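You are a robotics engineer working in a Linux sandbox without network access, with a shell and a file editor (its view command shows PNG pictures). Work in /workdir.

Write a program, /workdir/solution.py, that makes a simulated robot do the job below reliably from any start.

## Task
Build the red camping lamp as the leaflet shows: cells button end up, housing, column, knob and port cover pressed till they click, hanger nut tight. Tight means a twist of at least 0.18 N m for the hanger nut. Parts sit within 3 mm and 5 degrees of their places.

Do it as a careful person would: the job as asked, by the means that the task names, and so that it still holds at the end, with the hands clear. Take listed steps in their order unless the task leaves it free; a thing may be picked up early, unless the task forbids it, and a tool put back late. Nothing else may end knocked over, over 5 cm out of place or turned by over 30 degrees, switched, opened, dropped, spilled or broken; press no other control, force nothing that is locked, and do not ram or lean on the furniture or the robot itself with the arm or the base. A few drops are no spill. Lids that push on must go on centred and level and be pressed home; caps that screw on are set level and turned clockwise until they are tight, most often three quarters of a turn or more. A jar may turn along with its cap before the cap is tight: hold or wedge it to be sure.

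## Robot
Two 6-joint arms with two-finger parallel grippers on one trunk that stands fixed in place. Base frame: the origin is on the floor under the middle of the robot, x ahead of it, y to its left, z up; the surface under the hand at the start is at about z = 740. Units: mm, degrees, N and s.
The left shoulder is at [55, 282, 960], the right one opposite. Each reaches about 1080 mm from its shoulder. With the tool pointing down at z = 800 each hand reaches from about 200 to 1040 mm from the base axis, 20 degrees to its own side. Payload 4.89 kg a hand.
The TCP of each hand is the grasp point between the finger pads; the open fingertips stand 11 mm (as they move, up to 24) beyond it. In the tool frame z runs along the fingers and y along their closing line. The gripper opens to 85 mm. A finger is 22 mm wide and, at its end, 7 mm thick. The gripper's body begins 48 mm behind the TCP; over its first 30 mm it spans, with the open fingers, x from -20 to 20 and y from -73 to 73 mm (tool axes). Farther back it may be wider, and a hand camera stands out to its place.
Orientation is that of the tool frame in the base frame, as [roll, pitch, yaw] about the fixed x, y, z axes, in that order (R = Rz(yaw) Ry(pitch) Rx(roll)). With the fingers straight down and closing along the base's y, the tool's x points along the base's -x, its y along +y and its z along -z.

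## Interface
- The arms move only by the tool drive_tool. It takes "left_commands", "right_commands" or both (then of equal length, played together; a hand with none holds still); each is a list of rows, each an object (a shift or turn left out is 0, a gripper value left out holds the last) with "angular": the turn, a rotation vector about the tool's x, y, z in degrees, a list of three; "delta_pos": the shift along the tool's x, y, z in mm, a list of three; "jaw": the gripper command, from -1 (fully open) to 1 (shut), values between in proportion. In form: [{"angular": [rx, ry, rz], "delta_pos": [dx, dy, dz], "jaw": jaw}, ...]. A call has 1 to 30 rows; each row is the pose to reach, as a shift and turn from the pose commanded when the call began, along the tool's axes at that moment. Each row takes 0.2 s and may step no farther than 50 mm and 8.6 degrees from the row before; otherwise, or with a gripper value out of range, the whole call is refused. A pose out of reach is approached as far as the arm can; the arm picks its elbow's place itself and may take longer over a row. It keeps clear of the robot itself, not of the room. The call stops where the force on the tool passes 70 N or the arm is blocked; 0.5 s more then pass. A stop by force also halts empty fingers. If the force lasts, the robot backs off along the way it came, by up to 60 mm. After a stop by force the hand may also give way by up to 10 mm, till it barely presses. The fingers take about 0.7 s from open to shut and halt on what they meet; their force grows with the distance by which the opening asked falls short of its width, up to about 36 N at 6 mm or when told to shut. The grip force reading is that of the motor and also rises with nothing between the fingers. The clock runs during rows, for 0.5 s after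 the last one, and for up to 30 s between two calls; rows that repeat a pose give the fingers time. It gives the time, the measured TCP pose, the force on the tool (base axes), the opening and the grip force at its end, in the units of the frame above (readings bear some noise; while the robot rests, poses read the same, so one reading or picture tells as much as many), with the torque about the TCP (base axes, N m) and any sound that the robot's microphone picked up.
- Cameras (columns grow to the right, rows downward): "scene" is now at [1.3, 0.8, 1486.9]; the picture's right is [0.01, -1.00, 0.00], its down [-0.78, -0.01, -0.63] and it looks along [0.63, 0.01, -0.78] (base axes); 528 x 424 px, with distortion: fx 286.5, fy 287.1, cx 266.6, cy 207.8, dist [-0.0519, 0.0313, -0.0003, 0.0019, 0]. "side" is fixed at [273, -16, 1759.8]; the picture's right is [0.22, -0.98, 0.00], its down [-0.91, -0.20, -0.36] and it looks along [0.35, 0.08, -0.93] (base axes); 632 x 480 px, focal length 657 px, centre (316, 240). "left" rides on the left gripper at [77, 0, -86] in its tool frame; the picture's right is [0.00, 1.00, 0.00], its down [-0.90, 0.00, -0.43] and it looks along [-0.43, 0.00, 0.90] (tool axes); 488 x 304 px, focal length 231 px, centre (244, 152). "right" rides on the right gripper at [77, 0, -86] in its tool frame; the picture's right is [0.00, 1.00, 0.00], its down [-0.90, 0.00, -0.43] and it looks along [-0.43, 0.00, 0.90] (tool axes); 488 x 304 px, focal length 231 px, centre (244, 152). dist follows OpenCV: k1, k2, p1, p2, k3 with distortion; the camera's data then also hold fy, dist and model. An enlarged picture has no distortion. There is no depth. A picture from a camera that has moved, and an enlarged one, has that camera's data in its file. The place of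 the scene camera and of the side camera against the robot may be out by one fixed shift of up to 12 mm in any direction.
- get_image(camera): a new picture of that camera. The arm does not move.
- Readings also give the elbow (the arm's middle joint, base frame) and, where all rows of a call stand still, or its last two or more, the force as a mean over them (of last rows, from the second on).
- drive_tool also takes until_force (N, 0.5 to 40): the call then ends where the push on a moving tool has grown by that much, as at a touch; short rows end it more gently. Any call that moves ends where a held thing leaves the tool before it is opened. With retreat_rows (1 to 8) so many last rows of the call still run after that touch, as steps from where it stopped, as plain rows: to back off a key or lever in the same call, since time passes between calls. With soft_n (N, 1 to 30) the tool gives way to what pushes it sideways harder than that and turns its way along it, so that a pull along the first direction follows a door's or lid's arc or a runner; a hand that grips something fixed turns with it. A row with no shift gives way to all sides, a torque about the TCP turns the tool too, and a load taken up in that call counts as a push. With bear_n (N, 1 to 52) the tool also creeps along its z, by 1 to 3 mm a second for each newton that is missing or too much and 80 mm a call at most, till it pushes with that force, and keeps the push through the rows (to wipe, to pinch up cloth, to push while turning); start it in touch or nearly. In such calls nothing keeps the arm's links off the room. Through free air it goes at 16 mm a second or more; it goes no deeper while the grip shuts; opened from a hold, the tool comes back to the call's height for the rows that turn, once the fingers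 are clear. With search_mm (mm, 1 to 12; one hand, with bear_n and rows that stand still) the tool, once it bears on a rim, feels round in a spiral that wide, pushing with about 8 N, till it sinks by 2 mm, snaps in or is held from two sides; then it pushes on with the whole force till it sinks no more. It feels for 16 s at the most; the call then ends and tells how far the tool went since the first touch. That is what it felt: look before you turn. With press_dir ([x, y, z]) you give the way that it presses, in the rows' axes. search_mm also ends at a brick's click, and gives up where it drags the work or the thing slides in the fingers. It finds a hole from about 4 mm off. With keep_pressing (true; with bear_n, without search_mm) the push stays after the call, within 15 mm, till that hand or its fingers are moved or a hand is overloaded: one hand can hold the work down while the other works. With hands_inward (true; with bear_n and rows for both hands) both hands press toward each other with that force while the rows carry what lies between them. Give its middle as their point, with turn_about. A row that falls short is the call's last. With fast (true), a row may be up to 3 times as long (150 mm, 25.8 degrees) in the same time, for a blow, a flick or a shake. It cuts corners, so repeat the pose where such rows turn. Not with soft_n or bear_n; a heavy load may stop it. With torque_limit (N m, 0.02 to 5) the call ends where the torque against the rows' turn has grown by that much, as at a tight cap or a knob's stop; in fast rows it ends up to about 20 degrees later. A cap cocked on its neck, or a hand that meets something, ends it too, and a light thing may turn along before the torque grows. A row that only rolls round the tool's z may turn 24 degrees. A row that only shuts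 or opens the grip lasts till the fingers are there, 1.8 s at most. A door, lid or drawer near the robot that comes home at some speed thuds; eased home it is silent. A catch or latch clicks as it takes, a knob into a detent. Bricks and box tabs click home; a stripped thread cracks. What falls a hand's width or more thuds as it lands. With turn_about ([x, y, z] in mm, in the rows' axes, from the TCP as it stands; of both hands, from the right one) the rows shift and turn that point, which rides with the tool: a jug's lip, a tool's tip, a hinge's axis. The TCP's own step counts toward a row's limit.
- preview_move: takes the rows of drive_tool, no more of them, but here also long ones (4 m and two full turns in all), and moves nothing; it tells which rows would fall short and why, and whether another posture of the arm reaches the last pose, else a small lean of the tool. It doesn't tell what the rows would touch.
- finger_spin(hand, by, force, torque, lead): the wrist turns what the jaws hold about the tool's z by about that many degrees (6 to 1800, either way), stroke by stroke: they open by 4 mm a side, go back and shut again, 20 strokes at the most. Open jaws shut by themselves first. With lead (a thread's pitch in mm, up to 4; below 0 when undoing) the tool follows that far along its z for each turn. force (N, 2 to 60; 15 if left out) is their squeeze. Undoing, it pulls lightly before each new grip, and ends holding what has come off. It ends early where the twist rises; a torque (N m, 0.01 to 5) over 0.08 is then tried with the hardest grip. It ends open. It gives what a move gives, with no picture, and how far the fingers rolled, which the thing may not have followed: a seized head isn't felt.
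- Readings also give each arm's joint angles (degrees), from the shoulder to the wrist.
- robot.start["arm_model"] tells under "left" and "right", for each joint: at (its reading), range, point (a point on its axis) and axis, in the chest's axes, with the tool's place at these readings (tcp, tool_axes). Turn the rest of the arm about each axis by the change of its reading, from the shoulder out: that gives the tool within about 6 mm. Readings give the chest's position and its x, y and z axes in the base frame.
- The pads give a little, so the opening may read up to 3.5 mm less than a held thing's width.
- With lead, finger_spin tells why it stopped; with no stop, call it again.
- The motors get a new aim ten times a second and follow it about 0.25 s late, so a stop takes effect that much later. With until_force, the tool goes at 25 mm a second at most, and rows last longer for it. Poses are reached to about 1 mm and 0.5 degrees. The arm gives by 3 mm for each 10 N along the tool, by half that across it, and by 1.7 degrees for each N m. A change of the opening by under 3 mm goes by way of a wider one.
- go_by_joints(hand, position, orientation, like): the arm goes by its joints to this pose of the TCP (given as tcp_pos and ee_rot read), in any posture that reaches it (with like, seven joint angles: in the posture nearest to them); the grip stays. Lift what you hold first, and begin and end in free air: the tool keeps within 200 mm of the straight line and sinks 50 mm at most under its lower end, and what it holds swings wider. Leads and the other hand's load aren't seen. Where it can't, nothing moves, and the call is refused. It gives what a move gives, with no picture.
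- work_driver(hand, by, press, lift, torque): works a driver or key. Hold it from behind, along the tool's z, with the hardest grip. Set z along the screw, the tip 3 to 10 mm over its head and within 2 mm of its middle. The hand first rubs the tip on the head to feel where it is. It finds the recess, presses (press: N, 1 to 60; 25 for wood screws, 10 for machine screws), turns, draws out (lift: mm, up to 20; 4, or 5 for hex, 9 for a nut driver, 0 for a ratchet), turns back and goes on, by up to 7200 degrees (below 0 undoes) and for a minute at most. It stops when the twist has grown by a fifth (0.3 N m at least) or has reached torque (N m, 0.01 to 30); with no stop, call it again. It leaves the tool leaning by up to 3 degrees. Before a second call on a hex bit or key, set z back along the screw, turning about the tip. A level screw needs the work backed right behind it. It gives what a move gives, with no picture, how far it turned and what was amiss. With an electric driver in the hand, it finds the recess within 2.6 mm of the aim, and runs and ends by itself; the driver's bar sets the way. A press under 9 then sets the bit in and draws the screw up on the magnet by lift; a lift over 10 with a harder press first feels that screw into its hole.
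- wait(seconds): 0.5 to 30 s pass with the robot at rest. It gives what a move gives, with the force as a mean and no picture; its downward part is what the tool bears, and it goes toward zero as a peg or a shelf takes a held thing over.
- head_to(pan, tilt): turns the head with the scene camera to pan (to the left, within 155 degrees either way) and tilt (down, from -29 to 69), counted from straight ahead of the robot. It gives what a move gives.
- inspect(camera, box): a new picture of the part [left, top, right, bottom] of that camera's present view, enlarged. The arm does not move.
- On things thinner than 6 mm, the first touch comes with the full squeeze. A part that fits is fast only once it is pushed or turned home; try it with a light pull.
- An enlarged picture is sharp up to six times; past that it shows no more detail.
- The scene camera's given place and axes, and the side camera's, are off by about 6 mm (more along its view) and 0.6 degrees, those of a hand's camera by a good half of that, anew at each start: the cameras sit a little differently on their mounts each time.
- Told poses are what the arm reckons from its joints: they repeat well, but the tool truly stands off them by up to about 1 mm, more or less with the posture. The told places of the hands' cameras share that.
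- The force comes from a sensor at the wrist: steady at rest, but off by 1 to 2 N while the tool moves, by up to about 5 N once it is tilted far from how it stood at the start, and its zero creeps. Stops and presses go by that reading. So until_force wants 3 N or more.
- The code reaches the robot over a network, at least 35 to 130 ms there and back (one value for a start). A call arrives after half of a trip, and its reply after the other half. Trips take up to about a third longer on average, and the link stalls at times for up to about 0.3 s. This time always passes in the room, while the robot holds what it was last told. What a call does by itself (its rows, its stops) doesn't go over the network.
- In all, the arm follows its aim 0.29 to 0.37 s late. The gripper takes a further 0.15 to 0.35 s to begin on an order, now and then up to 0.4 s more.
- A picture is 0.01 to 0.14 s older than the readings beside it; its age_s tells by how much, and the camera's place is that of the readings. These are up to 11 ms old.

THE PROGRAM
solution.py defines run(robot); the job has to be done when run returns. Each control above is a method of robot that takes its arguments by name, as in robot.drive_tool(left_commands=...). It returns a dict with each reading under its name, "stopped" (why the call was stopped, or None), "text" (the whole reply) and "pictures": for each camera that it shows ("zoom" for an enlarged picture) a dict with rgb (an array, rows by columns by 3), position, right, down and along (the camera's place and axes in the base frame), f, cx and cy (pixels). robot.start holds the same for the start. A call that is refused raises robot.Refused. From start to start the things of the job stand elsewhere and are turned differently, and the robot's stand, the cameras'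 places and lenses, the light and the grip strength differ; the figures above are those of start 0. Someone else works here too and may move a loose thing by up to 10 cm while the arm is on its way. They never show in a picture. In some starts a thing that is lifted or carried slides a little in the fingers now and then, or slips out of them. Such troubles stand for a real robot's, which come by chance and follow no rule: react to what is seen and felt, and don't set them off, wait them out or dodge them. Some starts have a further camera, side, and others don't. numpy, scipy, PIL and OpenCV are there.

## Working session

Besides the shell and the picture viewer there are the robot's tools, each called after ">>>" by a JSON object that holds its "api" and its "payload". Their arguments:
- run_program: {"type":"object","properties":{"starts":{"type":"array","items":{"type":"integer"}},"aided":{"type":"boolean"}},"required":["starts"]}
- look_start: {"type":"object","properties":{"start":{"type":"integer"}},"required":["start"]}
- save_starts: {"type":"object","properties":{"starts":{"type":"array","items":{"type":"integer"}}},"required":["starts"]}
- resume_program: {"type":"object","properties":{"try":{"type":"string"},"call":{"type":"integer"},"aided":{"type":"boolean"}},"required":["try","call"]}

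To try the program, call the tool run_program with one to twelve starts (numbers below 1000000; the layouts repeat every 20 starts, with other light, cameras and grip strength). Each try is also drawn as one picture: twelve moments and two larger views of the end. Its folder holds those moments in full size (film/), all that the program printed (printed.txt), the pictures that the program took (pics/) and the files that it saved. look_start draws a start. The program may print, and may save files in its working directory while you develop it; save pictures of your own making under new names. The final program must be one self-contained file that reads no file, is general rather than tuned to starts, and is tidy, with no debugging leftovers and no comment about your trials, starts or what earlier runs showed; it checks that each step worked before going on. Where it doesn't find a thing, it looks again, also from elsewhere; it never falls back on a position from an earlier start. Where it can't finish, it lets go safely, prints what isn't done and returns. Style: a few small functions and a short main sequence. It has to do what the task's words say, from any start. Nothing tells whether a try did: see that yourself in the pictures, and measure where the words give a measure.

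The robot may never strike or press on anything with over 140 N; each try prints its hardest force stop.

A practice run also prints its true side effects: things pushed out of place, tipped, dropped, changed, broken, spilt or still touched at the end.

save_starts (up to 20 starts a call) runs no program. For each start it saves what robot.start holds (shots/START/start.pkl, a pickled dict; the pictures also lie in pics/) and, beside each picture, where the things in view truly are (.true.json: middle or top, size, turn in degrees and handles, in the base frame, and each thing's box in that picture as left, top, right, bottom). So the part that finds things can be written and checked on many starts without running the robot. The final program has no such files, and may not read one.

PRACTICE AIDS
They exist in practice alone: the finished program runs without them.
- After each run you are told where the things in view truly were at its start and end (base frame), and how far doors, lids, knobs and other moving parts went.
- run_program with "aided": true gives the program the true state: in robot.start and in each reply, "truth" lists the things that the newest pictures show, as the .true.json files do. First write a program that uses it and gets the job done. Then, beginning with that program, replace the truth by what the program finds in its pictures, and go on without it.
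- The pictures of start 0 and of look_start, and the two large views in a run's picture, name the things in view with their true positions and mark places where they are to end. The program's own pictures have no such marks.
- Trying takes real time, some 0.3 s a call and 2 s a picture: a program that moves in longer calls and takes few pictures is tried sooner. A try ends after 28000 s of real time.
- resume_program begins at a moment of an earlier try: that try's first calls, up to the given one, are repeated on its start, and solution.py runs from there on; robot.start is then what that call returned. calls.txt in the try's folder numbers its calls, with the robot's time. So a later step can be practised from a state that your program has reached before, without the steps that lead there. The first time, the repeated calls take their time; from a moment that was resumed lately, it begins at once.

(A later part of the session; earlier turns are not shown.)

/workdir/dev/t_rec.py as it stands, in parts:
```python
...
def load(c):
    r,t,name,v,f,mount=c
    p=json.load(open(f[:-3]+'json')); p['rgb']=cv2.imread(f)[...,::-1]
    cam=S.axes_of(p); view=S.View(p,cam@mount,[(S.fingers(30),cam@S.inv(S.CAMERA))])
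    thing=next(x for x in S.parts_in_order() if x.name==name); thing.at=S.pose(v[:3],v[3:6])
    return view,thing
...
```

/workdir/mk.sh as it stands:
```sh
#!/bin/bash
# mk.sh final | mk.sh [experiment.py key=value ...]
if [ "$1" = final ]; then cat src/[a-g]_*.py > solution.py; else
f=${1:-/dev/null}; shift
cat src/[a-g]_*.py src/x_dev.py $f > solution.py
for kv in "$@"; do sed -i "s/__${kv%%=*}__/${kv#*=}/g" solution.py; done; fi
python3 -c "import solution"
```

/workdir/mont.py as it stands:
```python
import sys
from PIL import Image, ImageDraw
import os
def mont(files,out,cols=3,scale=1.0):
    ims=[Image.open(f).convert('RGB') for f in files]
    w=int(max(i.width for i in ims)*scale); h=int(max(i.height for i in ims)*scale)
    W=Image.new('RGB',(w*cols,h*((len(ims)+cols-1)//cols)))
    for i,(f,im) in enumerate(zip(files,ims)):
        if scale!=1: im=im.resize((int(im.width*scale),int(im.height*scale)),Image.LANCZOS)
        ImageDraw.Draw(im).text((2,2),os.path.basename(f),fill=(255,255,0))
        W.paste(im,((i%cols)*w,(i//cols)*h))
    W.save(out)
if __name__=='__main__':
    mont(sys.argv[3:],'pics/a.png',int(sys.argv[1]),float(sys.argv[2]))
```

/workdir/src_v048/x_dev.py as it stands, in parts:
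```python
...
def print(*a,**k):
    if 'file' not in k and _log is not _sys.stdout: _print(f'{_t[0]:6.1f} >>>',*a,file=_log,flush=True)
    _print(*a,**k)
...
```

>>> {"api": "run_program", "payload": {"starts": [744,745,746,747,748,749,750,751,753,754,766,770], "aided": false}}

```text
start 744: the program ran to its end; ended at 796 s after 409 calls; force stops 0; side effects: none; picture: runs/049_start744/film.png
truly, at the start (base frame, mm): lamp base middle [651.0, -8.0, 758.0], turned -85.0 degrees; green cell middle [665.0, 170.0, 773.0], turned 95.0 degrees; green cell middle [766.0, 76.0, 773.0], turned 27.0 degrees; circuit board middle [482.0, 269.0, 744.0], turned 122.0 degrees; cooling ring middle [591.0, -497.0, 746.0], turned 155.0 degrees; reflector cone middle [698.0, -386.0, 749.0], turned 10.0 degrees; white diffuser middle [564.0, -224.0, 777.0], turned 56.0 degrees; red hood middle [688.0, -285.0, 746.0], turned 143.0 degrees; red housing middle [678.0, 266.0, 772.0], turned 5.0 degrees; yellow knob middle [572.0, -62.0, 748.0], turned -147.0 degrees; port cover middle [505.0, 27.0, 748.0], turned 6.0 degrees; light column middle [474.0, -80.0, 799.0], turned -97.0 degrees; hanger nut middle [465.0, -404.0, 759.0], turned -9.0 degrees; cell stand middle [605.0, 195.0, 751.0], turned -90.0 degrees; column stand middle [474.0, -80.0, 748.0], turned -97.0 degrees
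truly, at the end (base frame, mm): lamp base middle [655.0, -8.0, 758.0], turned -82.0 degrees; green cell middle [658.0, 24.0, 779.0], turned 88.0 degrees; green cell middle [662.0, -1.0, 779.0], turned -41.0 degrees; circuit board middle [639.0, 8.0, 778.0], turned 98.0 degrees; cooling ring middle [652.0, 10.0, 832.0], turned -133.0 degrees; reflector cone middle [653.0, 10.0, 848.0], turned -37.0 degrees; white diffuser middle [652.0, 9.0, 863.0], turned 92.0 degrees; red hood middle [653.0, 9.0, 907.0], turned 166.0 degrees; red housing middle [653.0, 10.0, 799.0], turned 28.0 degrees; yellow knob middle [641.0, -50.0, 774.0], turned -139.0 degrees; port cover middle [681.0, -45.0, 768.0], turned -82.0 degrees; light column middle [653.0, 10.0, 870.0], turned -104.0 degrees; hanger nut middle [653.0, 10.0, 932.0], turned 176.0 degrees; cell stand middle [605.0, 195.0, 751.0], turned -90.0 degrees; column stand middle [474.0, -81.0, 748.0], turned -97.0 degrees
Mishap: the diffuser is not where it was.
The lamp is built.

start 745: the program ran to its end; ended at 793 s after 389 calls; force stops 0; side effects: none; picture: runs/049_start745/film.png
truly, at the start (base frame, mm): lamp base middle [562.0, -237.0, 758.0], turned 154.0 degrees; green cell middle [579.0, 359.0, 773.0], turned -82.0 degrees; green cell middle [673.0, 148.0, 773.0], turned -44.0 degrees; circuit board middle [762.0, -5.0, 744.0], turned 12.0 degrees; cooling ring middle [678.0, -57.0, 746.0], turned 124.0 degrees; reflector cone middle [473.0, 47.0, 749.0], turned 169.0 degrees; white diffuser middle [645.0, -454.0, 777.0], turned 177.0 degrees; red hood middle [566.0, -123.0, 746.0], turned -100.0 degrees; red housing middle [480.0, 386.0, 772.0], turned -146.0 degrees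; yellow knob middle [677.0, 41.0, 748.0], turned -114.0 degrees; port cover middle [674.0, -135.0, 748.0], turned 131.0 degrees; light column middle [597.0, 7.0, 799.0], turned -57.0 degrees; hanger nut middle [579.0, -405.0, 759.0], turned 112.0 degrees; column stand middle [597.0, 7.0, 748.0], turned -57.0 degrees; leaflet middle [909.0, -27.0, 873.0], turned -91.0 degrees; cell stand middle [605.0, 245.0, 751.0], turned -90.0 degrees
truly, at the end (base frame, mm): lamp base middle [564.0, -236.0, 758.0], turned 154.0 degrees; green cell middle [589.0, -255.0, 779.0], turned -123.0 degrees; green cell middle [566.0, -244.0, 779.0], turned -56.0 degrees; circuit board middle [587.0, -230.0, 778.0], turned -26.0 degrees; cooling ring middle [580.0, -244.0, 832.0], turned 108.0 degrees; reflector cone middle [581.0, -243.0, 848.0], turned 155.0 degrees; white diffuser middle [580.0, -243.0, 863.0], turned -103.0 degrees; red hood middle [580.0, -243.0, 907.0], turned -127.0 degrees; red housing middle [581.0, -243.0, 799.0], turned -172.0 degrees; yellow knob middle [537.0, -200.0, 774.0], turned -155.0 degrees; port cover middle [520.0, -236.0, 768.0], turned 154.0 degrees; light column middle [581.0, -243.0, 870.0], turned -69.0 degrees; hanger nut middle [581.0, -243.0, 932.0], turned -104.0 degrees; cell stand middle [605.0, 245.0, 751.0], turned -90.0 degrees
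The lamp is built.

start 746: the program ran to its end; ended at 681 s after 359 calls; force stops 0; side effects: none; picture: runs/049_start746/film.png
truly, at the start (base frame, mm): lamp base middle [660.0, -35.0, 758.0], turned -90.0 degrees; green cell middle [734.0, 245.0, 773.0], turned -125.0 degrees; green cell middle [685.0, 62.0, 773.0], turned 38.0 degrees; circuit board middle [780.0, 118.0, 744.0], turned 153.0 degrees; cooling ring middle [617.0, -287.0, 746.0], turned 47.0 degrees; reflector cone middle [881.0, -328.0, 749.0], turned 7.0 degrees; white diffuser middle [768.0, -59.0, 777.0], turned 111.0 degrees; red hood middle [783.0, -196.0, 746.0], turned 54.0 degrees; red housing middle [851.0, 351.0, 772.0], turned -103.0 degrees; yellow knob middle [577.0, 59.0, 748.0], turned -10.0 degrees; port cover middle [731.0, 15.0, 748.0], turned -170.0 degrees; light column middle [664.0, -170.0, 799.0], turned -111.0 degrees; hanger nut middle [758.0, -415.0, 759.0], turned -108.0 degrees; cell stand middle [655.0, 195.0, 751.0], turned -90.0 degrees; column stand middle [664.0, -170.0, 748.0], turned -111.0 degrees; leaflet middle [934.0, -35.0, 873.0], turned -90.0 degrees
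truly, at the end (base frame, mm): lamp base middle [664.0, -36.0, 758.0], turned -88.0 degrees; green cell middle [671.0, -30.0, 779.0], turned 162.0 degrees; green cell middle [670.0, -5.0, 779.0], turned 25.0 degrees; circuit board middle [649.0, -18.0, 778.0], turned 92.0 degrees; cooling ring middle [663.0, -17.0, 832.0], turned 72.0 degrees; reflector cone middle [663.0, -17.0, 848.0], turned -39.0 degrees; white diffuser middle [663.0, -17.0, 863.0], turned 113.0 degrees; red hood middle [664.0, -17.0, 907.0], turned 72.0 degrees; red housing middle [663.0, -18.0, 799.0], turned -101.0 degrees; yellow knob middle [645.0, -76.0, 774.0], turned 82.0 degrees; port cover middle [685.0, -75.0, 768.0], turned -88.0 degrees; light column middle [663.0, -18.0, 870.0], turned -92.0 degrees; hanger nut middle [663.0, -18.0, 932.0], turned 59.0 degrees; cell stand middle [655.0, 195.0, 751.0], turned -90.0 degrees; column stand middle [664.0, -170.0, 748.0], turned -111.0 degrees
The lamp is built.

start 747: the program ran to its end; ended at 808 s after 398 calls; force stops 1, the hardest at 70 N; side effects: none; picture: runs/049_start747/film.png
truly, at the start (base frame, mm): lamp base middle [582.0, -44.0, 758.0], turned -1.0 degrees; green cell middle [640.0, 354.0, 773.0], turned 119.0 degrees; green cell middle [640.0, -130.0, 773.0], turned 89.0 degrees; circuit board middle [733.0, -42.0, 744.0], turned 56.0 degrees; cooling ring middle [681.0, -529.0, 746.0], turned -158.0 degrees; reflector cone middle [439.0, -368.0, 749.0], turned 177.0 degrees; white diffuser middle [454.0, -466.0, 777.0], turned -100.0 degrees; red hood middle [796.0, -348.0, 746.0], turned -108.0 degrees; red housing middle [770.0, 250.0, 772.0], turned 117.0 degrees; yellow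 knob middle [555.0, -188.0, 748.0], turned -35.0 degrees; port cover middle [678.0, -70.0, 748.0], turned 18.0 degrees; light column middle [635.0, -232.0, 799.0], turned -112.0 degrees; hanger nut middle [665.0, -304.0, 759.0], turned -72.0 degrees; cell stand middle [605.0, 145.0, 751.0], turned -90.0 degrees; column stand middle [635.0, -232.0, 748.0], turned -112.0 degrees; leaflet middle [891.0, -47.0, 873.0], turned -87.0 degrees
truly, at the end (base frame, mm): lamp base middle [585.0, -38.0, 758.0], turned -6.0 degrees; green cell middle [555.0, -28.0, 779.0], turned 68.0 degrees; green cell middle [580.0, -31.0, 779.0], turned 72.0 degrees; circuit board middle [565.0, -51.0, 778.0], turned 174.0 degrees; cooling ring middle [567.0, -36.0, 832.0], turned -116.0 degrees; reflector cone middle [567.0, -36.0, 848.0], turned -127.0 degrees; white diffuser middle [567.0, -37.0, 863.0], turned -45.0 degrees; red hood middle [568.0, -36.0, 907.0], turned -92.0 degrees; red housing middle [567.0, -36.0, 799.0], turned 122.0 degrees; yellow knob middle [622.0, -63.0, 774.0], turned -72.0 degrees; port cover middle [627.0, -23.0, 768.0], turned -7.0 degrees; light column middle [567.0, -36.0, 870.0], turned -114.0 degrees; hanger nut middle [567.0, -36.0, 932.0], turned 117.0 degrees; column stand middle [635.0, -232.0, 748.0], turned -112.0 degrees; cell stand middle [605.0, 145.0, 751.0], turned -90.0 degrees
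Mishap: the second cell slipped out.
The lamp is built.

start 748: the program ran to its end; ended at 797 s after 411 calls; force stops 0; side effects: none; picture: runs/049_start748/film.png
truly, at the start (base frame, mm): lamp base middle [538.0, 4.0, 758.0], turned -172.0 degrees; green cell middle [554.0, 269.0, 773.0], turned -92.0 degrees; green cell middle [633.0, 76.0, 773.0], turned -53.0 degrees; circuit board middle [911.0, 269.0, 744.0], turned -119.0 degrees; cooling ring middle [668.0, -7.0, 746.0], turned -25.0 degrees; reflector cone middle [691.0, -311.0, 749.0], turned -112.0 degrees; white diffuser middle [713.0, -103.0, 777.0], turned 140.0 degrees; red hood middle [639.0, -210.0, 746.0], turned 153.0 degrees; red housing middle [630.0, 471.0, 772.0], turned 129.0 degrees; yellow knob middle [684.0, 82.0, 748.0], turned -98.0 degrees; port cover middle [561.0, 100.0, 748.0], turned 57.0 degrees; light column middle [605.0, -120.0, 799.0], turned -90.0 degrees; hanger nut middle [628.0, -335.0, 759.0], turned 93.0 degrees; cell stand middle [605.0, 245.0, 751.0], turned -90.0 degrees; column stand middle [605.0, -120.0, 748.0], turned -90.0 degrees; leaflet middle [878.0, 4.0, 873.0], turned -92.0 degrees
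truly, at the end (base frame, mm): lamp base middle [541.0, 6.0, 758.0], turned -171.0 degrees; green cell middle [572.0, 4.0, 779.0], turned -114.0 degrees; green cell middle [548.0, 0.0, 779.0], turned -20.0 degrees; circuit board middle [557.0, 22.0, 778.0], turned 9.0 degrees; cooling ring middle [559.0, 8.0, 832.0], turned 12.0 degrees; reflector cone middle [559.0, 8.0, 848.0], turned -79.0 degrees; white diffuser middle [559.0, 9.0, 863.0], turned 149.0 degrees; red hood middle [559.0, 8.0, 907.0], turned 177.0 degrees; red housing middle [559.0, 9.0, 799.0], turned 123.0 degrees; yellow knob middle [498.0, 19.0, 774.0], turned -116.0 degrees; port cover middle [504.0, -20.0, 768.0], turned 9.0 degrees; light column middle [559.0, 9.0, 870.0], turned -81.0 degrees; hanger nut middle [559.0, 9.0, 932.0], turned -98.0 degrees; cell stand middle [605.0, 245.0, 751.0], turned -90.0 degrees; column stand middle [605.0, -120.0, 748.0], turned -90.0 degrees
Mishap: the second cell slipped out.
The lamp is built.

start 749: the program ran to its end; ended at 696 s after 369 calls; force stops 0; side effects: none; picture: runs/049_start749/film.png
truly, at the start (base frame, mm): lamp base middle [575.0, 32.0, 758.0], turned -142.0 degrees; green cell middle [656.0, 270.0, 773.0], turned -10.0 degrees; green cell middle [682.0, 159.0, 773.0], turned -94.0 degrees; circuit board middle [793.0, 346.0, 744.0], turned -109.0 degrees; cooling ring middle [544.0, -329.0, 746.0], turned -146.0 degrees; reflector cone middle [411.0, -108.0, 749.0], turned 87.0 degrees; white diffuser middle [627.0, -449.0, 777.0], turned 71.0 degrees; red hood middle [712.0, -268.0, 746.0], turned -176.0 degrees; red housing middle [448.0, 185.0, 772.0], turned -49.0 degrees; yellow knob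 middle [682.0, 80.0, 748.0], turned 115.0 degrees; port cover middle [751.0, -20.0, 748.0], turned 176.0 degrees; light column middle [607.0, -118.0, 799.0], turned -119.0 degrees; hanger nut middle [844.0, -288.0, 759.0], turned -77.0 degrees; column stand middle [607.0, -118.0, 748.0], turned -119.0 degrees; cell stand middle [605.0, 245.0, 751.0], turned -90.0 degrees
truly, at the end (base frame, mm): lamp base middle [579.0, 31.0, 758.0], turned -139.0 degrees; green cell middle [607.0, 46.0, 779.0], turned -14.0 degrees; green cell middle [588.0, 29.0, 779.0], turned -38.0 degrees; circuit board middle [584.0, 54.0, 778.0], turned 41.0 degrees; cooling ring middle [593.0, 42.0, 832.0], turned -102.0 degrees; reflector cone middle [593.0, 43.0, 848.0], turned 102.0 degrees; white diffuser middle [593.0, 43.0, 863.0], turned 143.0 degrees; red hood middle [593.0, 43.0, 907.0], turned -150.0 degrees; red housing middle [593.0, 43.0, 799.0], turned -97.0 degrees; yellow knob middle [536.0, 20.0, 774.0], turned 142.0 degrees; port cover middle [563.0, -10.0, 768.0], turned -138.0 degrees; light column middle [593.0, 43.0, 870.0], turned -107.0 degrees; hanger nut middle [593.0, 43.0, 932.0], turned 104.0 degrees; cell stand middle [605.0, 245.0, 751.0], turned -90.0 degrees
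The lamp is built.

start 750: the program ran to its end; ended at 783 s after 406 calls; force stops 0; side effects: none; picture: runs/049_start750/film.png
truly, at the start (base frame, mm): lamp base middle [624.0, -7.0, 758.0], turned -86.0 degrees; green cell middle [674.0, 389.0, 773.0], turned -179.0 degrees; green cell middle [734.0, 127.0, 773.0], turned -121.0 degrees; circuit board middle [724.0, 5.0, 744.0], turned 1.0 degrees; cooling ring middle [566.0, -381.0, 746.0], turned 120.0 degrees; reflector cone middle [720.0, -102.0, 749.0], turned -95.0 degrees; white diffuser middle [688.0, -446.0, 777.0], turned -86.0 degrees; red hood middle [705.0, -196.0, 746.0], turned 133.0 degrees; red housing middle [529.0, 284.0, 772.0], turned -101.0 degrees; yellow knob middle [530.0, 84.0, 748.0], turned 67.0 degrees; port cover middle [534.0, 166.0, 748.0], turned 81.0 degrees; light column middle [517.0, -139.0, 799.0], turned -75.0 degrees; hanger nut middle [804.0, -329.0, 759.0], turned -25.0 degrees; cell stand middle [605.0, 245.0, 751.0], turned -90.0 degrees; column stand middle [517.0, -139.0, 748.0], turned -75.0 degrees; leaflet middle [885.0, 71.0, 873.0], turned -87.0 degrees
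truly, at the end (base frame, mm): lamp base middle [625.0, -5.0, 758.0], turned -87.0 degrees; green cell middle [631.0, 26.0, 779.0], turned 139.0 degrees; green cell middle [632.0, 0.0, 779.0], turned 167.0 degrees; circuit board middle [610.0, 12.0, 778.0], turned 93.0 degrees; cooling ring middle [625.0, 13.0, 832.0], turned 154.0 degrees; reflector cone middle [625.0, 12.0, 848.0], turned -54.0 degrees; white diffuser middle [624.0, 12.0, 863.0], turned 7.0 degrees; red hood middle [625.0, 12.0, 907.0], turned 151.0 degrees; red housing middle [624.0, 13.0, 799.0], turned -98.0 degrees; yellow knob middle [608.0, -46.0, 774.0], turned 130.0 degrees; port cover middle [647.0, -44.0, 768.0], turned 93.0 degrees; light column middle [624.0, 13.0, 870.0], turned -72.0 degrees; hanger nut middle [624.0, 13.0, 932.0], turned 134.0 degrees; cell stand middle [605.0, 245.0, 751.0], turned -90.0 degrees; column stand middle [517.0, -139.0, 748.0], turned -75.0 degrees
Mishap: the fingers missed the cone.
The lamp is built.

start 751: the program ran to its end; ended at 674 s after 363 calls; force stops 0; side effects: none; picture: runs/049_start751/film.png
truly, at the start (base frame, mm): lamp base middle [683.0, 12.0, 758.0], turned 8.0 degrees; green cell middle [646.0, 400.0, 773.0], turned -112.0 degrees; green cell middle [721.0, 128.0, 773.0], turned 83.0 degrees; circuit board middle [749.0, 229.0, 744.0], turned 2.0 degrees; cooling ring middle [555.0, -78.0, 746.0], turned -98.0 degrees; reflector cone middle [662.0, -262.0, 749.0], turned 96.0 degrees; white diffuser middle [750.0, -204.0, 777.0], turned -65.0 degrees; red hood middle [556.0, -364.0, 746.0], turned 173.0 degrees; red housing middle [717.0, 466.0, 772.0], turned 178.0 degrees; yellow knob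 middle [745.0, -123.0, 748.0], turned 154.0 degrees; port cover middle [791.0, 344.0, 748.0], turned 143.0 degrees; light column middle [655.0, -143.0, 799.0], turned -109.0 degrees; hanger nut middle [707.0, -364.0, 759.0], turned 149.0 degrees; cell stand middle [655.0, 245.0, 751.0], turned -90.0 degrees; column stand middle [655.0, -143.0, 748.0], turned -109.0 degrees
truly, at the end (base frame, mm): lamp base middle [684.0, 13.0, 758.0], turned 8.0 degrees; green cell middle [678.0, 19.0, 779.0], turned -120.0 degrees; green cell middle [653.0, 16.0, 779.0], turned 78.0 degrees; circuit board middle [668.0, -4.0, 778.0], turned -172.0 degrees; cooling ring middle [665.0, 10.0, 832.0], turned -82.0 degrees; reflector cone middle [666.0, 10.0, 848.0], turned 120.0 degrees; white diffuser middle [665.0, 10.0, 863.0], turned -42.0 degrees; red hood middle [665.0, 10.0, 907.0], turned -165.0 degrees; red housing middle [666.0, 10.0, 799.0], turned -179.0 degrees; yellow knob middle [726.0, -2.0, 774.0], turned 57.0 degrees; port cover middle [721.0, 38.0, 768.0], turned -172.0 degrees; light column middle [666.0, 10.0, 870.0], turned -101.0 degrees; hanger nut middle [666.0, 10.0, 932.0], turned -43.0 degrees; cell stand middle [655.0, 245.0, 751.0], turned -90.0 degrees
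The lamp is built.

start 753: the program ran to its end; ended at 828 s after 416 calls; force stops 0; side effects: none; picture: runs/049_start753/film.png
truly, at the start (base frame, mm): lamp base middle [509.0, 17.0, 758.0], turned -177.0 degrees; green cell middle [618.0, 393.0, 773.0], turned 15.0 degrees; green cell middle [612.0, 35.0, 773.0], turned -130.0 degrees; circuit board middle [606.0, 306.0, 744.0], turned 80.0 degrees; cooling ring middle [702.0, -226.0, 746.0], turned -1.0 degrees; reflector cone middle [536.0, -184.0, 749.0], turned 53.0 degrees; white diffuser middle [691.0, -157.0, 777.0], turned 169.0 degrees; red hood middle [497.0, -102.0, 746.0], turned 176.0 degrees; red housing middle [666.0, 507.0, 772.0], turned 114.0 degrees; yellow knob middle [676.0, 185.0, 748.0], turned 138.0 degrees; port cover middle [620.0, 162.0, 746.0], turned 85.0 degrees; light column middle [610.0, -100.0, 799.0], turned -76.0 degrees; hanger nut middle [411.0, -333.0, 759.0], turned -98.0 degrees; column stand middle [610.0, -100.0, 748.0], turned -76.0 degrees; cell stand middle [565.0, 193.0, 751.0], turned -104.0 degrees; leaflet middle [880.0, 8.0, 873.0], turned -91.0 degrees
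truly, at the end (base frame, mm): lamp base middle [511.0, 19.0, 758.0], turned -178.0 degrees; green cell middle [517.0, 12.0, 779.0], turned 17.0 degrees; green cell middle [543.0, 13.0, 779.0], turned -128.0 degrees; circuit board middle [529.0, 34.0, 778.0], turned 2.0 degrees; cooling ring middle [530.0, 19.0, 832.0], turned 79.0 degrees; reflector cone middle [529.0, 19.0, 848.0], turned 150.0 degrees; white diffuser middle [530.0, 19.0, 863.0], turned -174.0 degrees; red hood middle [529.0, 19.0, 907.0], turned 179.0 degrees; red housing middle [529.0, 20.0, 799.0], turned 101.0 degrees; yellow knob middle [471.0, 37.0, 774.0], turned 110.0 degrees; port cover middle [472.0, -3.0, 768.0], turned -178.0 degrees; light column middle [529.0, 20.0, 870.0], turned -59.0 degrees; hanger nut middle [529.0, 20.0, 932.0], turned 109.0 degrees; cell stand middle [565.0, 193.0, 751.0], turned -104.0 degrees
Mishap: the fingers missed the port cover.
The lamp is built.

start 754: the program ran to its end; ended at 742 s after 377 calls; force stops 0; side effects: none; picture: runs/049_start754/film.png
truly, at the start (base frame, mm): lamp base middle [716.0, 41.0, 758.0], turned -124.0 degrees; green cell middle [641.0, 291.0, 773.0], turned 36.0 degrees; green cell middle [734.0, 250.0, 773.0], turned 101.0 degrees; circuit board middle [856.0, 137.0, 744.0], turned 178.0 degrees; cooling ring middle [865.0, -81.0, 746.0], turned 100.0 degrees; reflector cone middle [545.0, -188.0, 749.0], turned -78.0 degrees; white diffuser middle [837.0, -349.0, 777.0], turned 79.0 degrees; red hood middle [723.0, -202.0, 746.0], turned 53.0 degrees; red housing middle [757.0, 415.0, 772.0], turned 70.0 degrees; yellow knob middle [611.0, 7.0, 748.0], turned -36.0 degrees;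 port cover middle [659.0, -118.0, 748.0], turned 7.0 degrees; light column middle [726.0, -85.0, 799.0], turned -76.0 degrees; hanger nut middle [607.0, -104.0, 759.0], turned -155.0 degrees; cell stand middle [630.0, 240.0, 751.0], turned -60.0 degrees; column stand middle [726.0, -85.0, 748.0], turned -76.0 degrees; leaflet middle [1010.0, 31.0, 873.0], turned -87.0 degrees
truly, at the end (base frame, mm): lamp base middle [717.0, 43.0, 758.0], turned -126.0 degrees; green cell middle [741.0, 63.0, 779.0], turned 16.0 degrees; green cell middle [726.0, 43.0, 779.0], turned 168.0 degrees; circuit board middle [717.0, 66.0, 778.0], turned 54.0 degrees; cooling ring middle [728.0, 58.0, 832.0], turned 109.0 degrees; reflector cone middle [727.0, 57.0, 848.0], turned -70.0 degrees; white diffuser middle [728.0, 57.0, 863.0], turned 104.0 degrees; red hood middle [728.0, 57.0, 907.0], turned 61.0 degrees; red housing middle [728.0, 58.0, 799.0], turned 19.0 degrees; yellow knob middle [678.0, 23.0, 774.0], turned -72.0 degrees; port cover middle [710.0, -1.0, 768.0], turned -126.0 degrees; light column middle [728.0, 58.0, 870.0], turned -67.0 degrees; hanger nut middle [728.0, 58.0, 932.0], turned 68.0 degrees; cell stand middle [630.0, 240.0, 751.0], turned -60.0 degrees
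The lamp is built.

start 766: the program ran to its end; ended at 769 s after 393 calls; force stops 0; side effects: none; picture: runs/049_start766/film.png
truly, at the start (base frame, mm): lamp base middle [660.0, -35.0, 758.0], turned -90.0 degrees; green cell middle [734.0, 245.0, 773.0], turned -125.0 degrees; green cell middle [685.0, 62.0, 773.0], turned 38.0 degrees; circuit board middle [780.0, 118.0, 744.0], turned 153.0 degrees; cooling ring middle [617.0, -287.0, 746.0], turned 47.0 degrees; reflector cone middle [881.0, -328.0, 749.0], turned 7.0 degrees; white diffuser middle [768.0, -59.0, 777.0], turned 111.0 degrees; red hood middle [783.0, -196.0, 746.0], turned 54.0 degrees; red housing middle [851.0, 351.0, 772.0], turned -103.0 degrees; yellow knob middle [577.0, 59.0, 748.0], turned -10.0 degrees; port cover middle [731.0, 15.0, 748.0], turned -170.0 degrees; light column middle [664.0, -170.0, 799.0], turned -111.0 degrees; hanger nut middle [758.0, -415.0, 759.0], turned -108.0 degrees; cell stand middle [655.0, 195.0, 751.0], turned -90.0 degrees; column stand middle [664.0, -170.0, 748.0], turned -111.0 degrees; leaflet middle [934.0, -35.0, 873.0], turned -90.0 degrees
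truly, at the end (base frame, mm): lamp base middle [663.0, -34.0, 758.0], turned -90.0 degrees; green cell middle [670.0, -29.0, 779.0], turned 145.0 degrees; green cell middle [670.0, -4.0, 779.0], turned 38.0 degrees; circuit board middle [649.0, -17.0, 778.0], turned 90.0 degrees; cooling ring middle [663.0, -17.0, 832.0], turned 72.0 degrees; reflector cone middle [664.0, -17.0, 848.0], turned -10.0 degrees; white diffuser middle [664.0, -16.0, 863.0], turned 111.0 degrees; red hood middle [664.0, -17.0, 907.0], turned 69.0 degrees; red housing middle [663.0, -16.0, 799.0], turned -117.0 degrees; yellow knob middle [644.0, -75.0, 774.0], turned 84.0 degrees; port cover middle [684.0, -74.0, 768.0], turned -90.0 degrees; light column middle [663.0, -16.0, 870.0], turned -95.0 degrees; hanger nut middle [663.0, -16.0, 932.0], turned 60.0 degrees; cell stand middle [655.0, 195.0, 751.0], turned -90.0 degrees; column stand middle [664.0, -170.0, 748.0], turned -111.0 degrees
Mishap: the fingers missed the knob.
The lamp is built.

start 770: the program ran to its end; ended at 795 s after 408 calls; force stops 0; side effects: none; picture: runs/049_start770/film.png
truly, at the start (base frame, mm): lamp base middle [624.0, -7.0, 758.0], turned -86.0 degrees; green cell middle [674.0, 389.0, 773.0], turned -179.0 degrees; green cell middle [734.0, 127.0, 773.0], turned -121.0 degrees; circuit board middle [724.0, 5.0, 744.0], turned 1.0 degrees; cooling ring middle [566.0, -381.0, 746.0], turned 120.0 degrees; reflector cone middle [720.0, -102.0, 749.0], turned -95.0 degrees; white diffuser middle [688.0, -446.0, 777.0], turned -86.0 degrees; red hood middle [705.0, -196.0, 746.0], turned 133.0 degrees; red housing middle [529.0, 284.0, 772.0], turned -101.0 degrees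; yellow knob middle [530.0, 84.0, 748.0], turned 67.0 degrees; port cover middle [534.0, 166.0, 748.0], turned 81.0 degrees; light column middle [517.0, -139.0, 799.0], turned -75.0 degrees; hanger nut middle [804.0, -329.0, 759.0], turned -25.0 degrees; cell stand middle [605.0, 245.0, 751.0], turned -90.0 degrees; leaflet middle [885.0, 71.0, 873.0], turned -87.0 degrees; column stand middle [517.0, -139.0, 748.0], turned -75.0 degrees
truly, at the end (base frame, mm): lamp base middle [628.0, -7.0, 758.0], turned -84.0 degrees; green cell middle [632.0, 24.0, 779.0], turned 170.0 degrees; green cell middle [635.0, -1.0, 779.0], turned 170.0 degrees; circuit board middle [612.0, 10.0, 778.0], turned 96.0 degrees; cooling ring middle [627.0, 11.0, 832.0], turned 156.0 degrees; reflector cone middle [627.0, 10.0, 848.0], turned -131.0 degrees; white diffuser middle [627.0, 11.0, 863.0], turned 13.0 degrees; red hood middle [626.0, 11.0, 907.0], turned 147.0 degrees; red housing middle [626.0, 11.0, 799.0], turned -95.0 degrees; yellow knob middle [612.0, -49.0, 774.0], turned 163.0 degrees; port cover middle [652.0, -45.0, 768.0], turned 96.0 degrees; light column middle [626.0, 11.0, 870.0], turned -69.0 degrees; hanger nut middle [626.0, 11.0, 932.0], turned 122.0 degrees; cell stand middle [605.0, 245.0, 751.0], turned -90.0 degrees; column stand middle [517.0, -139.0, 748.0], turned -75.0 degrees
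Mishap: the fingers missed the nut.
The lamp is built.
```

```bash
cd /workdir && python3 - <<'E'
import glob,os,json
for s in (747,748):
    d=f'runs/049_start{s}/pics/'
    out=[]
    for f in sorted(glob.glob(d+'*_zoom.json')):
        j=json.load(open(f)); out.append(os.path.basename(f)[:3]+('s' if j['position'][2]>1115 and abs(j['f']-290)<3 else ''))
    print(s,' '.join(out))
E
grep -v -E "s (drive_tool|inspect)$" runs/049_start747/calls.txt | head; sed -n 50,135p runs/049_start747/calls.txt | tr '\n' ';'; cat runs/049_start747/printed.txt
```

```text
747 002 003 006 007 009s 012s 014s 017s 019s 021s 025s 027s 030s 032s 035s 037s 040 044 052 055 056 066 070 081s 083s 085s 088s 090s 092s 096s 098s 101s 103s 105s 107s 110 111 113 120 122 123 133 136 143 146 156 158 159 168 170 177 179 180 189 191 198 200 201 210 213 220 222 223 232 235 242 244 245 253 256 262 263 269 272 274 281 282 287 290 292 299 300 309 312 319 320 329 331 339 340 444
748 002 003 006 007 009s 011s 014s 016s 018s 021s 024s 027s 029s 031s 034s 036s 040 043 051 053 054 064 066 075s 077s 080s 082s 084s 087s 090s 093s 095s 097s 100s 102s 106 107 110 117 119 120 129 132 140 146 155 157 167 169 170 179 184 191 193 194 202 205 211 213 214 223 225 232 234 235 243 247 253 255 256 265 268 275 276 281 284 288 294 295 301 304 306 312 313 323 325 331 332 341 343 345 353 354 454
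50 92.8 s drive_tool;51 94.6 s drive_tool;52 96.0 s drive_tool;53 96.2 s inspect;54 101.7 s drive_tool;55 105.9 s drive_tool;56 106.0 s inspect;57 110.1 s drive_tool;58 112.3 s drive_tool;59 113.7 s drive_tool;60 115.7 s drive_tool;61 117.3 s drive_tool;62 120.9 s drive_tool;63 123.8 s drive_tool;64 123.8 s inspect;65 126.1 s drive_tool;66 126.2 s inspect;67 128.4 s drive_tool;68 128.5 s inspect;69 131.1 s drive_tool;70 131.2 s inspect;71 133.4 s drive_tool;72 133.5 s inspect;73 135.8 s drive_tool;74 135.9 s inspect;75 138.9 s drive_tool;76 141.7 s drive_tool;77 141.8 s inspect;78 144.0 s drive_tool;79 144.1 s inspect;80 146.3 s drive_tool;81 146.4 s inspect;82 149.1 s drive_tool;83 149.2 s inspect;84 151.4 s drive_tool;85 151.5 s inspect;86 153.7 s drive_tool;87 153.8 s inspect;88 173.7 s drive_tool;89 173.8 s inspect;90 177.9 s inspect;91 182.1 s drive_tool;92 182.2 s inspect;93 185.9 s drive_tool;94 188.1 s drive_tool;95 189.5 s drive_tool;96 191.1 s drive_tool;97 193.8 s drive_tool;98 193.9 s inspect;99 195.4 s drive_tool;100 195.5 s inspect;101 195.7 s inspect;102 197.0 s drive_tool;103 198.2 s drive_tool;104 199.4 s drive_tool;105 201.7 s drive_tool;106 203.6 s drive_tool;107 205.4 s drive_tool;108 206.8 s drive_tool;109 206.9 s inspect;110 211.0 s drive_tool;111 215.8 s drive_tool;112 215.9 s inspect;113 223.5 s drive_tool;114 225.3 s drive_tool;115 226.7 s drive_tool;116 228.3 s drive_tool;117 232.2 s drive_tool;118 232.3 s inspect;119 236.5 s drive_tool;120 236.7 s inspect;121 237.9 s drive_tool;122 240.1 s drive_tool;123 242.2 s drive_tool;124 243.5 s drive_tool;125 245.3 s drive_tool;126 248.8 s drive_tool;127 253.6 s drive_tool;128 254.6 s drive_tool;129 254.7 s inspect;130 256.3 s drive_tool;131 256.4 s inspect;132 256.6 s inspect;133 258.0 s drive_tool;134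 259.1 s drive_tool;135 260.3 s drive_tool;Mishap: the second cell slipped out.
The lamp is built.
```

View /workdir/runs/049_start747/film.png

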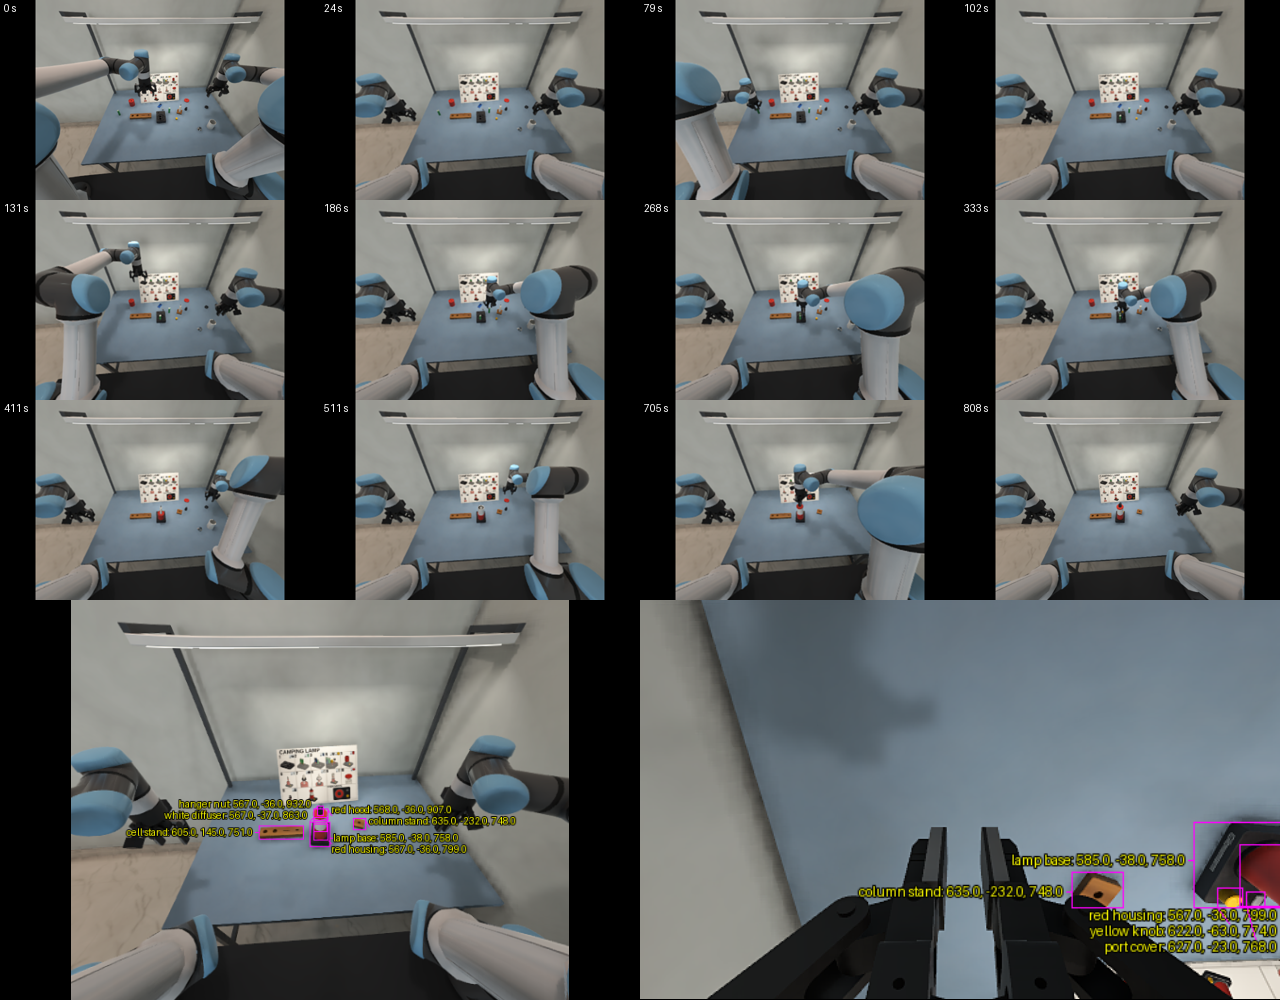

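```bash
cd /workdir && R=runs/049_start; python3 mont.py 6 0.5 ${R}747/pics/{066,070,110,111,113,120,122,123,133,136,143,146}_zoom.png ${R}748/pics/{064,066,106,107,110,117,119,120,129,132,140,146}_zoom.png; python3 - <<'E'
t0=0;o=[]
for l in open('runs/049_start747/calls.txt'):
    n,t,_,c=l.split()[:4]; t=float(t); o.append(f"{n}{'i' if c=='inspect' else ':%.1f'%(t-t0)}"); t0=t
print(' '.join(o[32:]))
E
cat src/x_dev.py
```

```text
33i 34:8.2 35:3.7 36i 37:3.7 38:2.2 39:1.4 40:1.6 41:3.8 42i 43:1.5 44i 45i 46:1.3 47:1.2 48:1.3 49:2.2 50:2.0 51:1.8 52:1.4 53i 54:5.5 55:4.2 56i 57:4.1 58:2.2 59:1.4 60:2.0 61:1.6 62:3.6 63:2.9 64i 65:2.3 66i 67:2.2 68i 69:2.6 70i 71:2.2 72i 73:2.3 74i 75:3.0 76:2.8 77i 78:2.2 79i 80:2.2 81i 82:2.7 83i 84:2.2 85i 86:2.2 87i 88:19.9 89i 90i 91:4.2 92i 93:3.7 94:2.2 95:1.4 96:1.6 97:2.7 98i 99:1.5 100i 101i 102:1.3 103:1.2 104:1.2 105:2.3 106:1.9 107:1.8 108:1.4 109i 110:4.1 111:4.8 112i 113:7.6 114:1.8 115:1.4 116:1.6 117:3.9 118i 119:4.2 120i 121:1.2 122:2.2 123:2.1 124:1.3 125:1.8 126:3.5 127:4.8 128:1.0 129i 130:1.6 131i 132i 133:1.4 134:1.1 135:1.2 136:2.1 137:2.0 138:2.5 139:1.4 140i 141:4.1 142i 143:10.6 144:1.7 145:1.3 146:1.6 147:2.7 148i 149:1.5 150i 151i 152:1.4 153:1.2 154:1.2 155:1.7 156:2.0 157:1.8 158:1.8 159i 160:4.4 161i 162:4.4 163:1.8 164:1.4 165:1.6 166:3.3 167i 168:1.5 169i 170i 171:1.3 172:1.2 173:1.2 174:1.8 175:2.0 176:2.4 177:1.6 178i 179:5.0 180:3.8 181i 182:4.7 183:2.6 184:2.3 185:1.6 186:3.7 187i 188:1.4 189i 190i 191:1.3 192:1.2 193:1.2 194:3.6 195:2.0 196:1.8 197:1.6 198i 199:4.4 200:3.0 201i 202:3.8 203:3.8 204:1.4 205:1.6 206:2.8 207i 208:1.4 209i 210i 211:1.4 212:1.2 213:1.2 214:1.3 215:2.0 216:1.8 217:1.8 218i 219:4.4 220i 221:5.0 222:1.8 223:2.1 224:1.6 225:4.8 226i 227i 228:1.4 229:1.2 230:1.1 231:4.8 232i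 233:1.5 234:2.0 235i 236:5.0 237i 238:5.0 239:2.2 240:2.1 241:1.6 242:4.6 243i 244i 245:1.4 246:1.2 247:1.2 248:4.6 249i 250:1.5 251:1.7 252i 253:4.0 254i 255:4.1 256:2.4 257:2.3 258:1.6 259:4.4 260i 261i 262:1.4 263:1.2 264:1.2 265:4.8 266:2.0 267:2.0 268:2.5 269:1.6 270i 271:3.9 272i 273:5.0 274:1.8 275:2.1 276:1.6 277:5.0 278:1.0 279i 280i 281:1.4 282:1.2 283:1.2 284:2.3 285:2.0 286:1.8 287:1.4 288i 289:3.6 290i 291:10.8 292:3.2 293:1.4 294:1.6 295:5.1 296:4.5 297i 298i 299:1.5 300:1.0 301:1.0 302:1.8 303:2.0 304:17.0 305:7.2 306:4.8 307:1.4 308:1.8 309:1.4 310:3.8 311:1.1 312:1.8 313:2.0 314:4.8 315:4.8 316:1.0 317:2.6 318:1.2 319:2.6 320:1.2 321:1.6 322:1.9 323:4.8 324:1.6 325:2.1 326:1.2 327:2.6 328:1.2 329:1.5 330:2.0 331:4.8 332:1.6 333:2.4 334:1.2 335:2.6 336:1.2 337:1.6 338:2.0 339:6.8 340:1.6 341:2.5 342:1.2 343:2.6 344:1.2 345:1.6 346:1.9 347:6.8 348:1.3 349:1.2 350:1.2 351:2.4 352:1.2 353:2.6 354:1.2 355:1.8 356:2.0 357:5.6 358:1.5 359:2.5 360:1.2 361:2.7 362:1.2 363:1.6 364:1.9 365:4.8 366:1.6 367:2.4 368:1.3 369:2.5 370:1.2 371:1.7 372:1.9 373:6.4 374:1.6 375:2.8 376:1.2 377:2.6 378:1.2 379:1.8 380:2.0 381:4.8 382:1.6 383:2.4 384:1.2 385:2.6 386:1.2 387:1.6 388:2.0 389:3.1 390:1.2 391:1.2 392:1.2 393:1.1 394:2.8 395:1.6 396i 397:4.9 398:0.9


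# ---- development helpers
import sys as _sys
np.set_printoptions(suppress=True,linewidth=200)
_n=[0]; _t=[0]; _drawn=set(); _DRAW=True
def draw(view, tag, *items):
    if not _DRAW: return
    im=np.ascontiguousarray(((view.rgb/255)**.8*255).astype(np.uint8))
    for shape,at in items:
        for u in view.edges(shape,at)[1]:
            x,y=np.round(u).astype(int); im[y,x]=(0,255,0)
    _n[0]+=1
    cv2.imwrite(f'v{_n[0]:03d}_{tag}.jpg',im[...,::-1])
def fmt(T): return f'{T[:3,3].round(2)} {turn_of(T).round(1)}'
def heard(r):
    skip=('t:','left_','right_','chest','head pan','left joints','right joints')
    return ' | '.join(l for l in r['text'].split('\n') if not l.startswith(skip))
_log=open('log.txt','w') if __name__!='solution' else _sys.stdout
def log(*a): print(f'{_t[0]:6.1f}',*a,file=_log,flush=True)
_print=print
def print(*a,**k):
    if 'file' not in k and _log is not _sys.stdout: _print(f'{_t[0]:6.1f} >>>',*a,file=_log,flush=True)
    _print(*a,**k)
_fit=fit
def fit(view,shape,at,*a,**k):
    r=_fit(view,shape,at,*a,**k); who=_sys._getframe(1).f_code.co_name
    if who in('check_hold','check_lamp'):
        log('   fit',who,'change',(r.at-at)[:3,3].round(2),turn_of(r.at@inv(at)).round(1),'share',round(r.share,2),r.merit); draw(view,who,(shape,r.at))
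    return r
_search=search
def search(view,shape,at,*a,**k):
    r=_search(view,shape,at,*a,**k); who=_sys._getframe(1).f_code.co_name
    if who not in('settle','calibrate','<listcomp>'):
        log('   fit',who,'change',(r.at-at)[:3,3].round(2),turn_of(r.at@inv(at)).round(1),'share',round(r.share,2),r.merit); draw(view,who,(shape,r.at))
    return r
_rec=recognise
def recognise(view,thing):
    r=_rec(view,thing); log('   recognise',thing.name,fmt(r.at),'off',(r.at-thing.at)[:3,3].round(1),round(r.share,2),r.merit); draw(view,'rec_'+thing.name.split()[-1],(thing.shape,r.at)); return r
_drive=Hand.drive
def _d(self,rows,aim=None,**o):
    try: return _drive(self,rows,aim,**o)
    finally:
        r=self.reply; _t[0]=r['t']; h=heard(r); who=_sys._getframe(1).f_code.co_name
        err=None if aim is None else (self.tool-aim)[:3,3]
        if o or h or who!='move' or norm(err)>1.5:
            log('     ',self.name[0],who,o,self.tool[:3,3].round(1),'' if err is None else f'err {err.round(1)}','roll',round(self.posture(self.tool)[2]),'F',self.force,'Mz',r[self.name+'_moment'][2],'w',self.opening,h[:230])
Hand.drive=_d
_plan=plan_pick
def plan_pick(b,p):
    h,g,s=_plan(b,p); T=p.at@g.tool
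    log('  plan',p.name,h.name,s and s.__name__,'w',round(g.width,1),'d',round(g.depth,1),'lean',round(np.degrees(np.arccos(np.clip(-T[2,2],-1,1)))),'cost',round(grasp_cost(b,h,p,g),1),'at',p.middle.round()); return h,g,s
_lu=line_up
def line_up(b,h):
    _lu(b,h); log('  lined up',h.part.name,'gap',gap(b,h.part,h.held).round(1),'err',(h.held[:3,3]-apply(b.lamp.at,h.part.seat))[:2].round(2),'hold',fmt(h.hold),'lamp',fmt(b.lamp.at))
_ph=insert
def insert(b,h):
    p=h.part
    try: _ph(b,h)
    finally: log('  pressed',p.name,'gap',gap(b,p,h.held).round(1))
_sv=Bench.survey; _sn=[0]
def _s(self,views):
    _sv(self,views)
    log('  survey',' '.join(f"{t.name.split()[-1][:5]}{'None' if t.at is None else t.middle[:2].round().astype(int)}"+('' if t.at is None or t.at[2,2]>.7 else '!')+(f'({t.rating:.2f})' if t.rating<.55 else '') for t in self.things))
Bench.survey=_s
_tr=Bench.trace
def _t2(self,views,part):
    import pickle; _sn[0]+=1
    pickle.dump(dict(views=[(dict(rgb=v.rgb.astype(np.uint8),f=v.focal,cx=v.centre[0]+.5,cy=v.centre[1]+.5),v.camera,[(s.solids,a) for s,a in v.blockers]) for v in views],part=part.name,
        things={t.name:(t.at,t.rating) for t in self.things},truth=globals().get('_truth')),open(f'survey{_sn[0]:02d}.pkl','wb'))
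    _tr(self,views,part)
    log('  trace',_sn[0],'table rating',round(part.rating,2),part.astray and ('astray',part.name,apply(inv(self.lamp.at),part.middle).round(),'tilt',np.degrees(np.arccos(part.at[2,2])).round()))
Bench.trace=_t2
_fa=find_astray
def find_astray(v,p,*a):
    r=_fa(v,p,*a); log('   find_astray',round(r[0],2),'middle',apply(r[1],p.shape.corners).mean(0).round()); return r
_cal=Hand.calibrate
def _c(self):
    try: _cal(self)
    finally:
        log('   calibrate',self.name,fmt(inv(CAMERA)@self.mount))
Hand.calibrate=_c
```

View /workdir/pics/a.png

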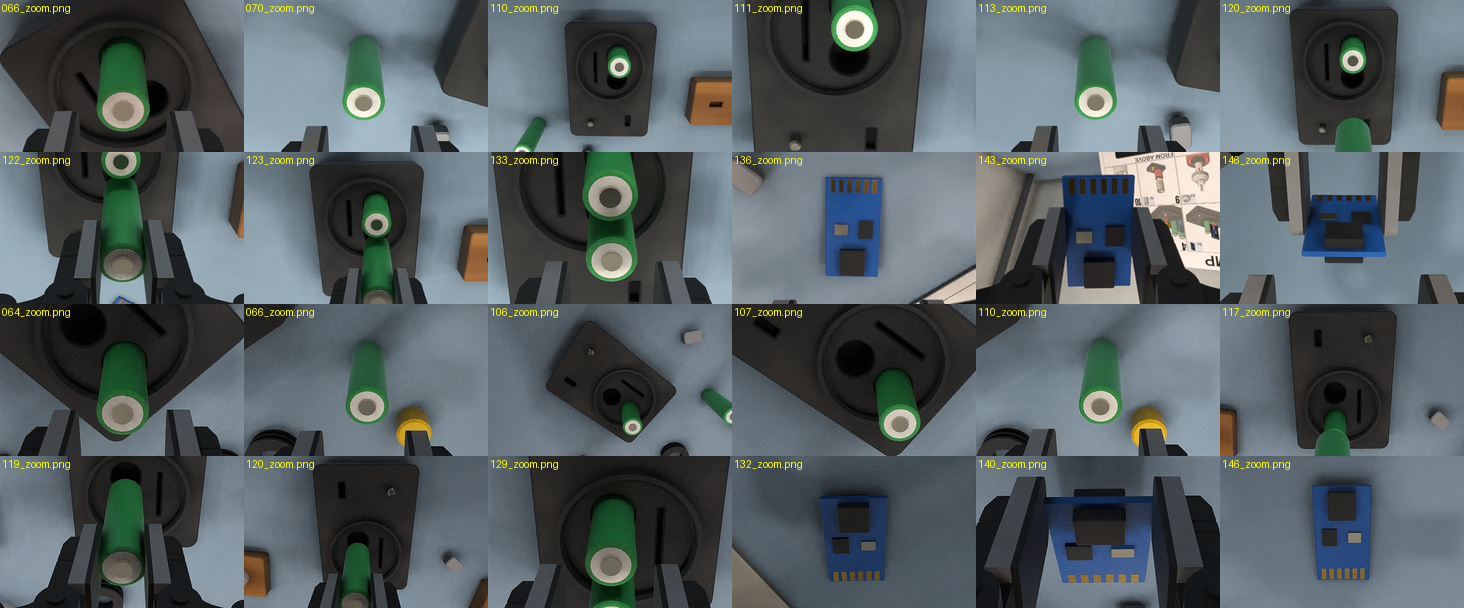

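```bash
cd /workdir && ./mk.sh && grep -c "development helpers" solution.py; R=runs/049_start; python3 mont.py 5 0.6 ${R}747/pics/{329,331,339,340,444}_zoom.png
```

```text
1
```

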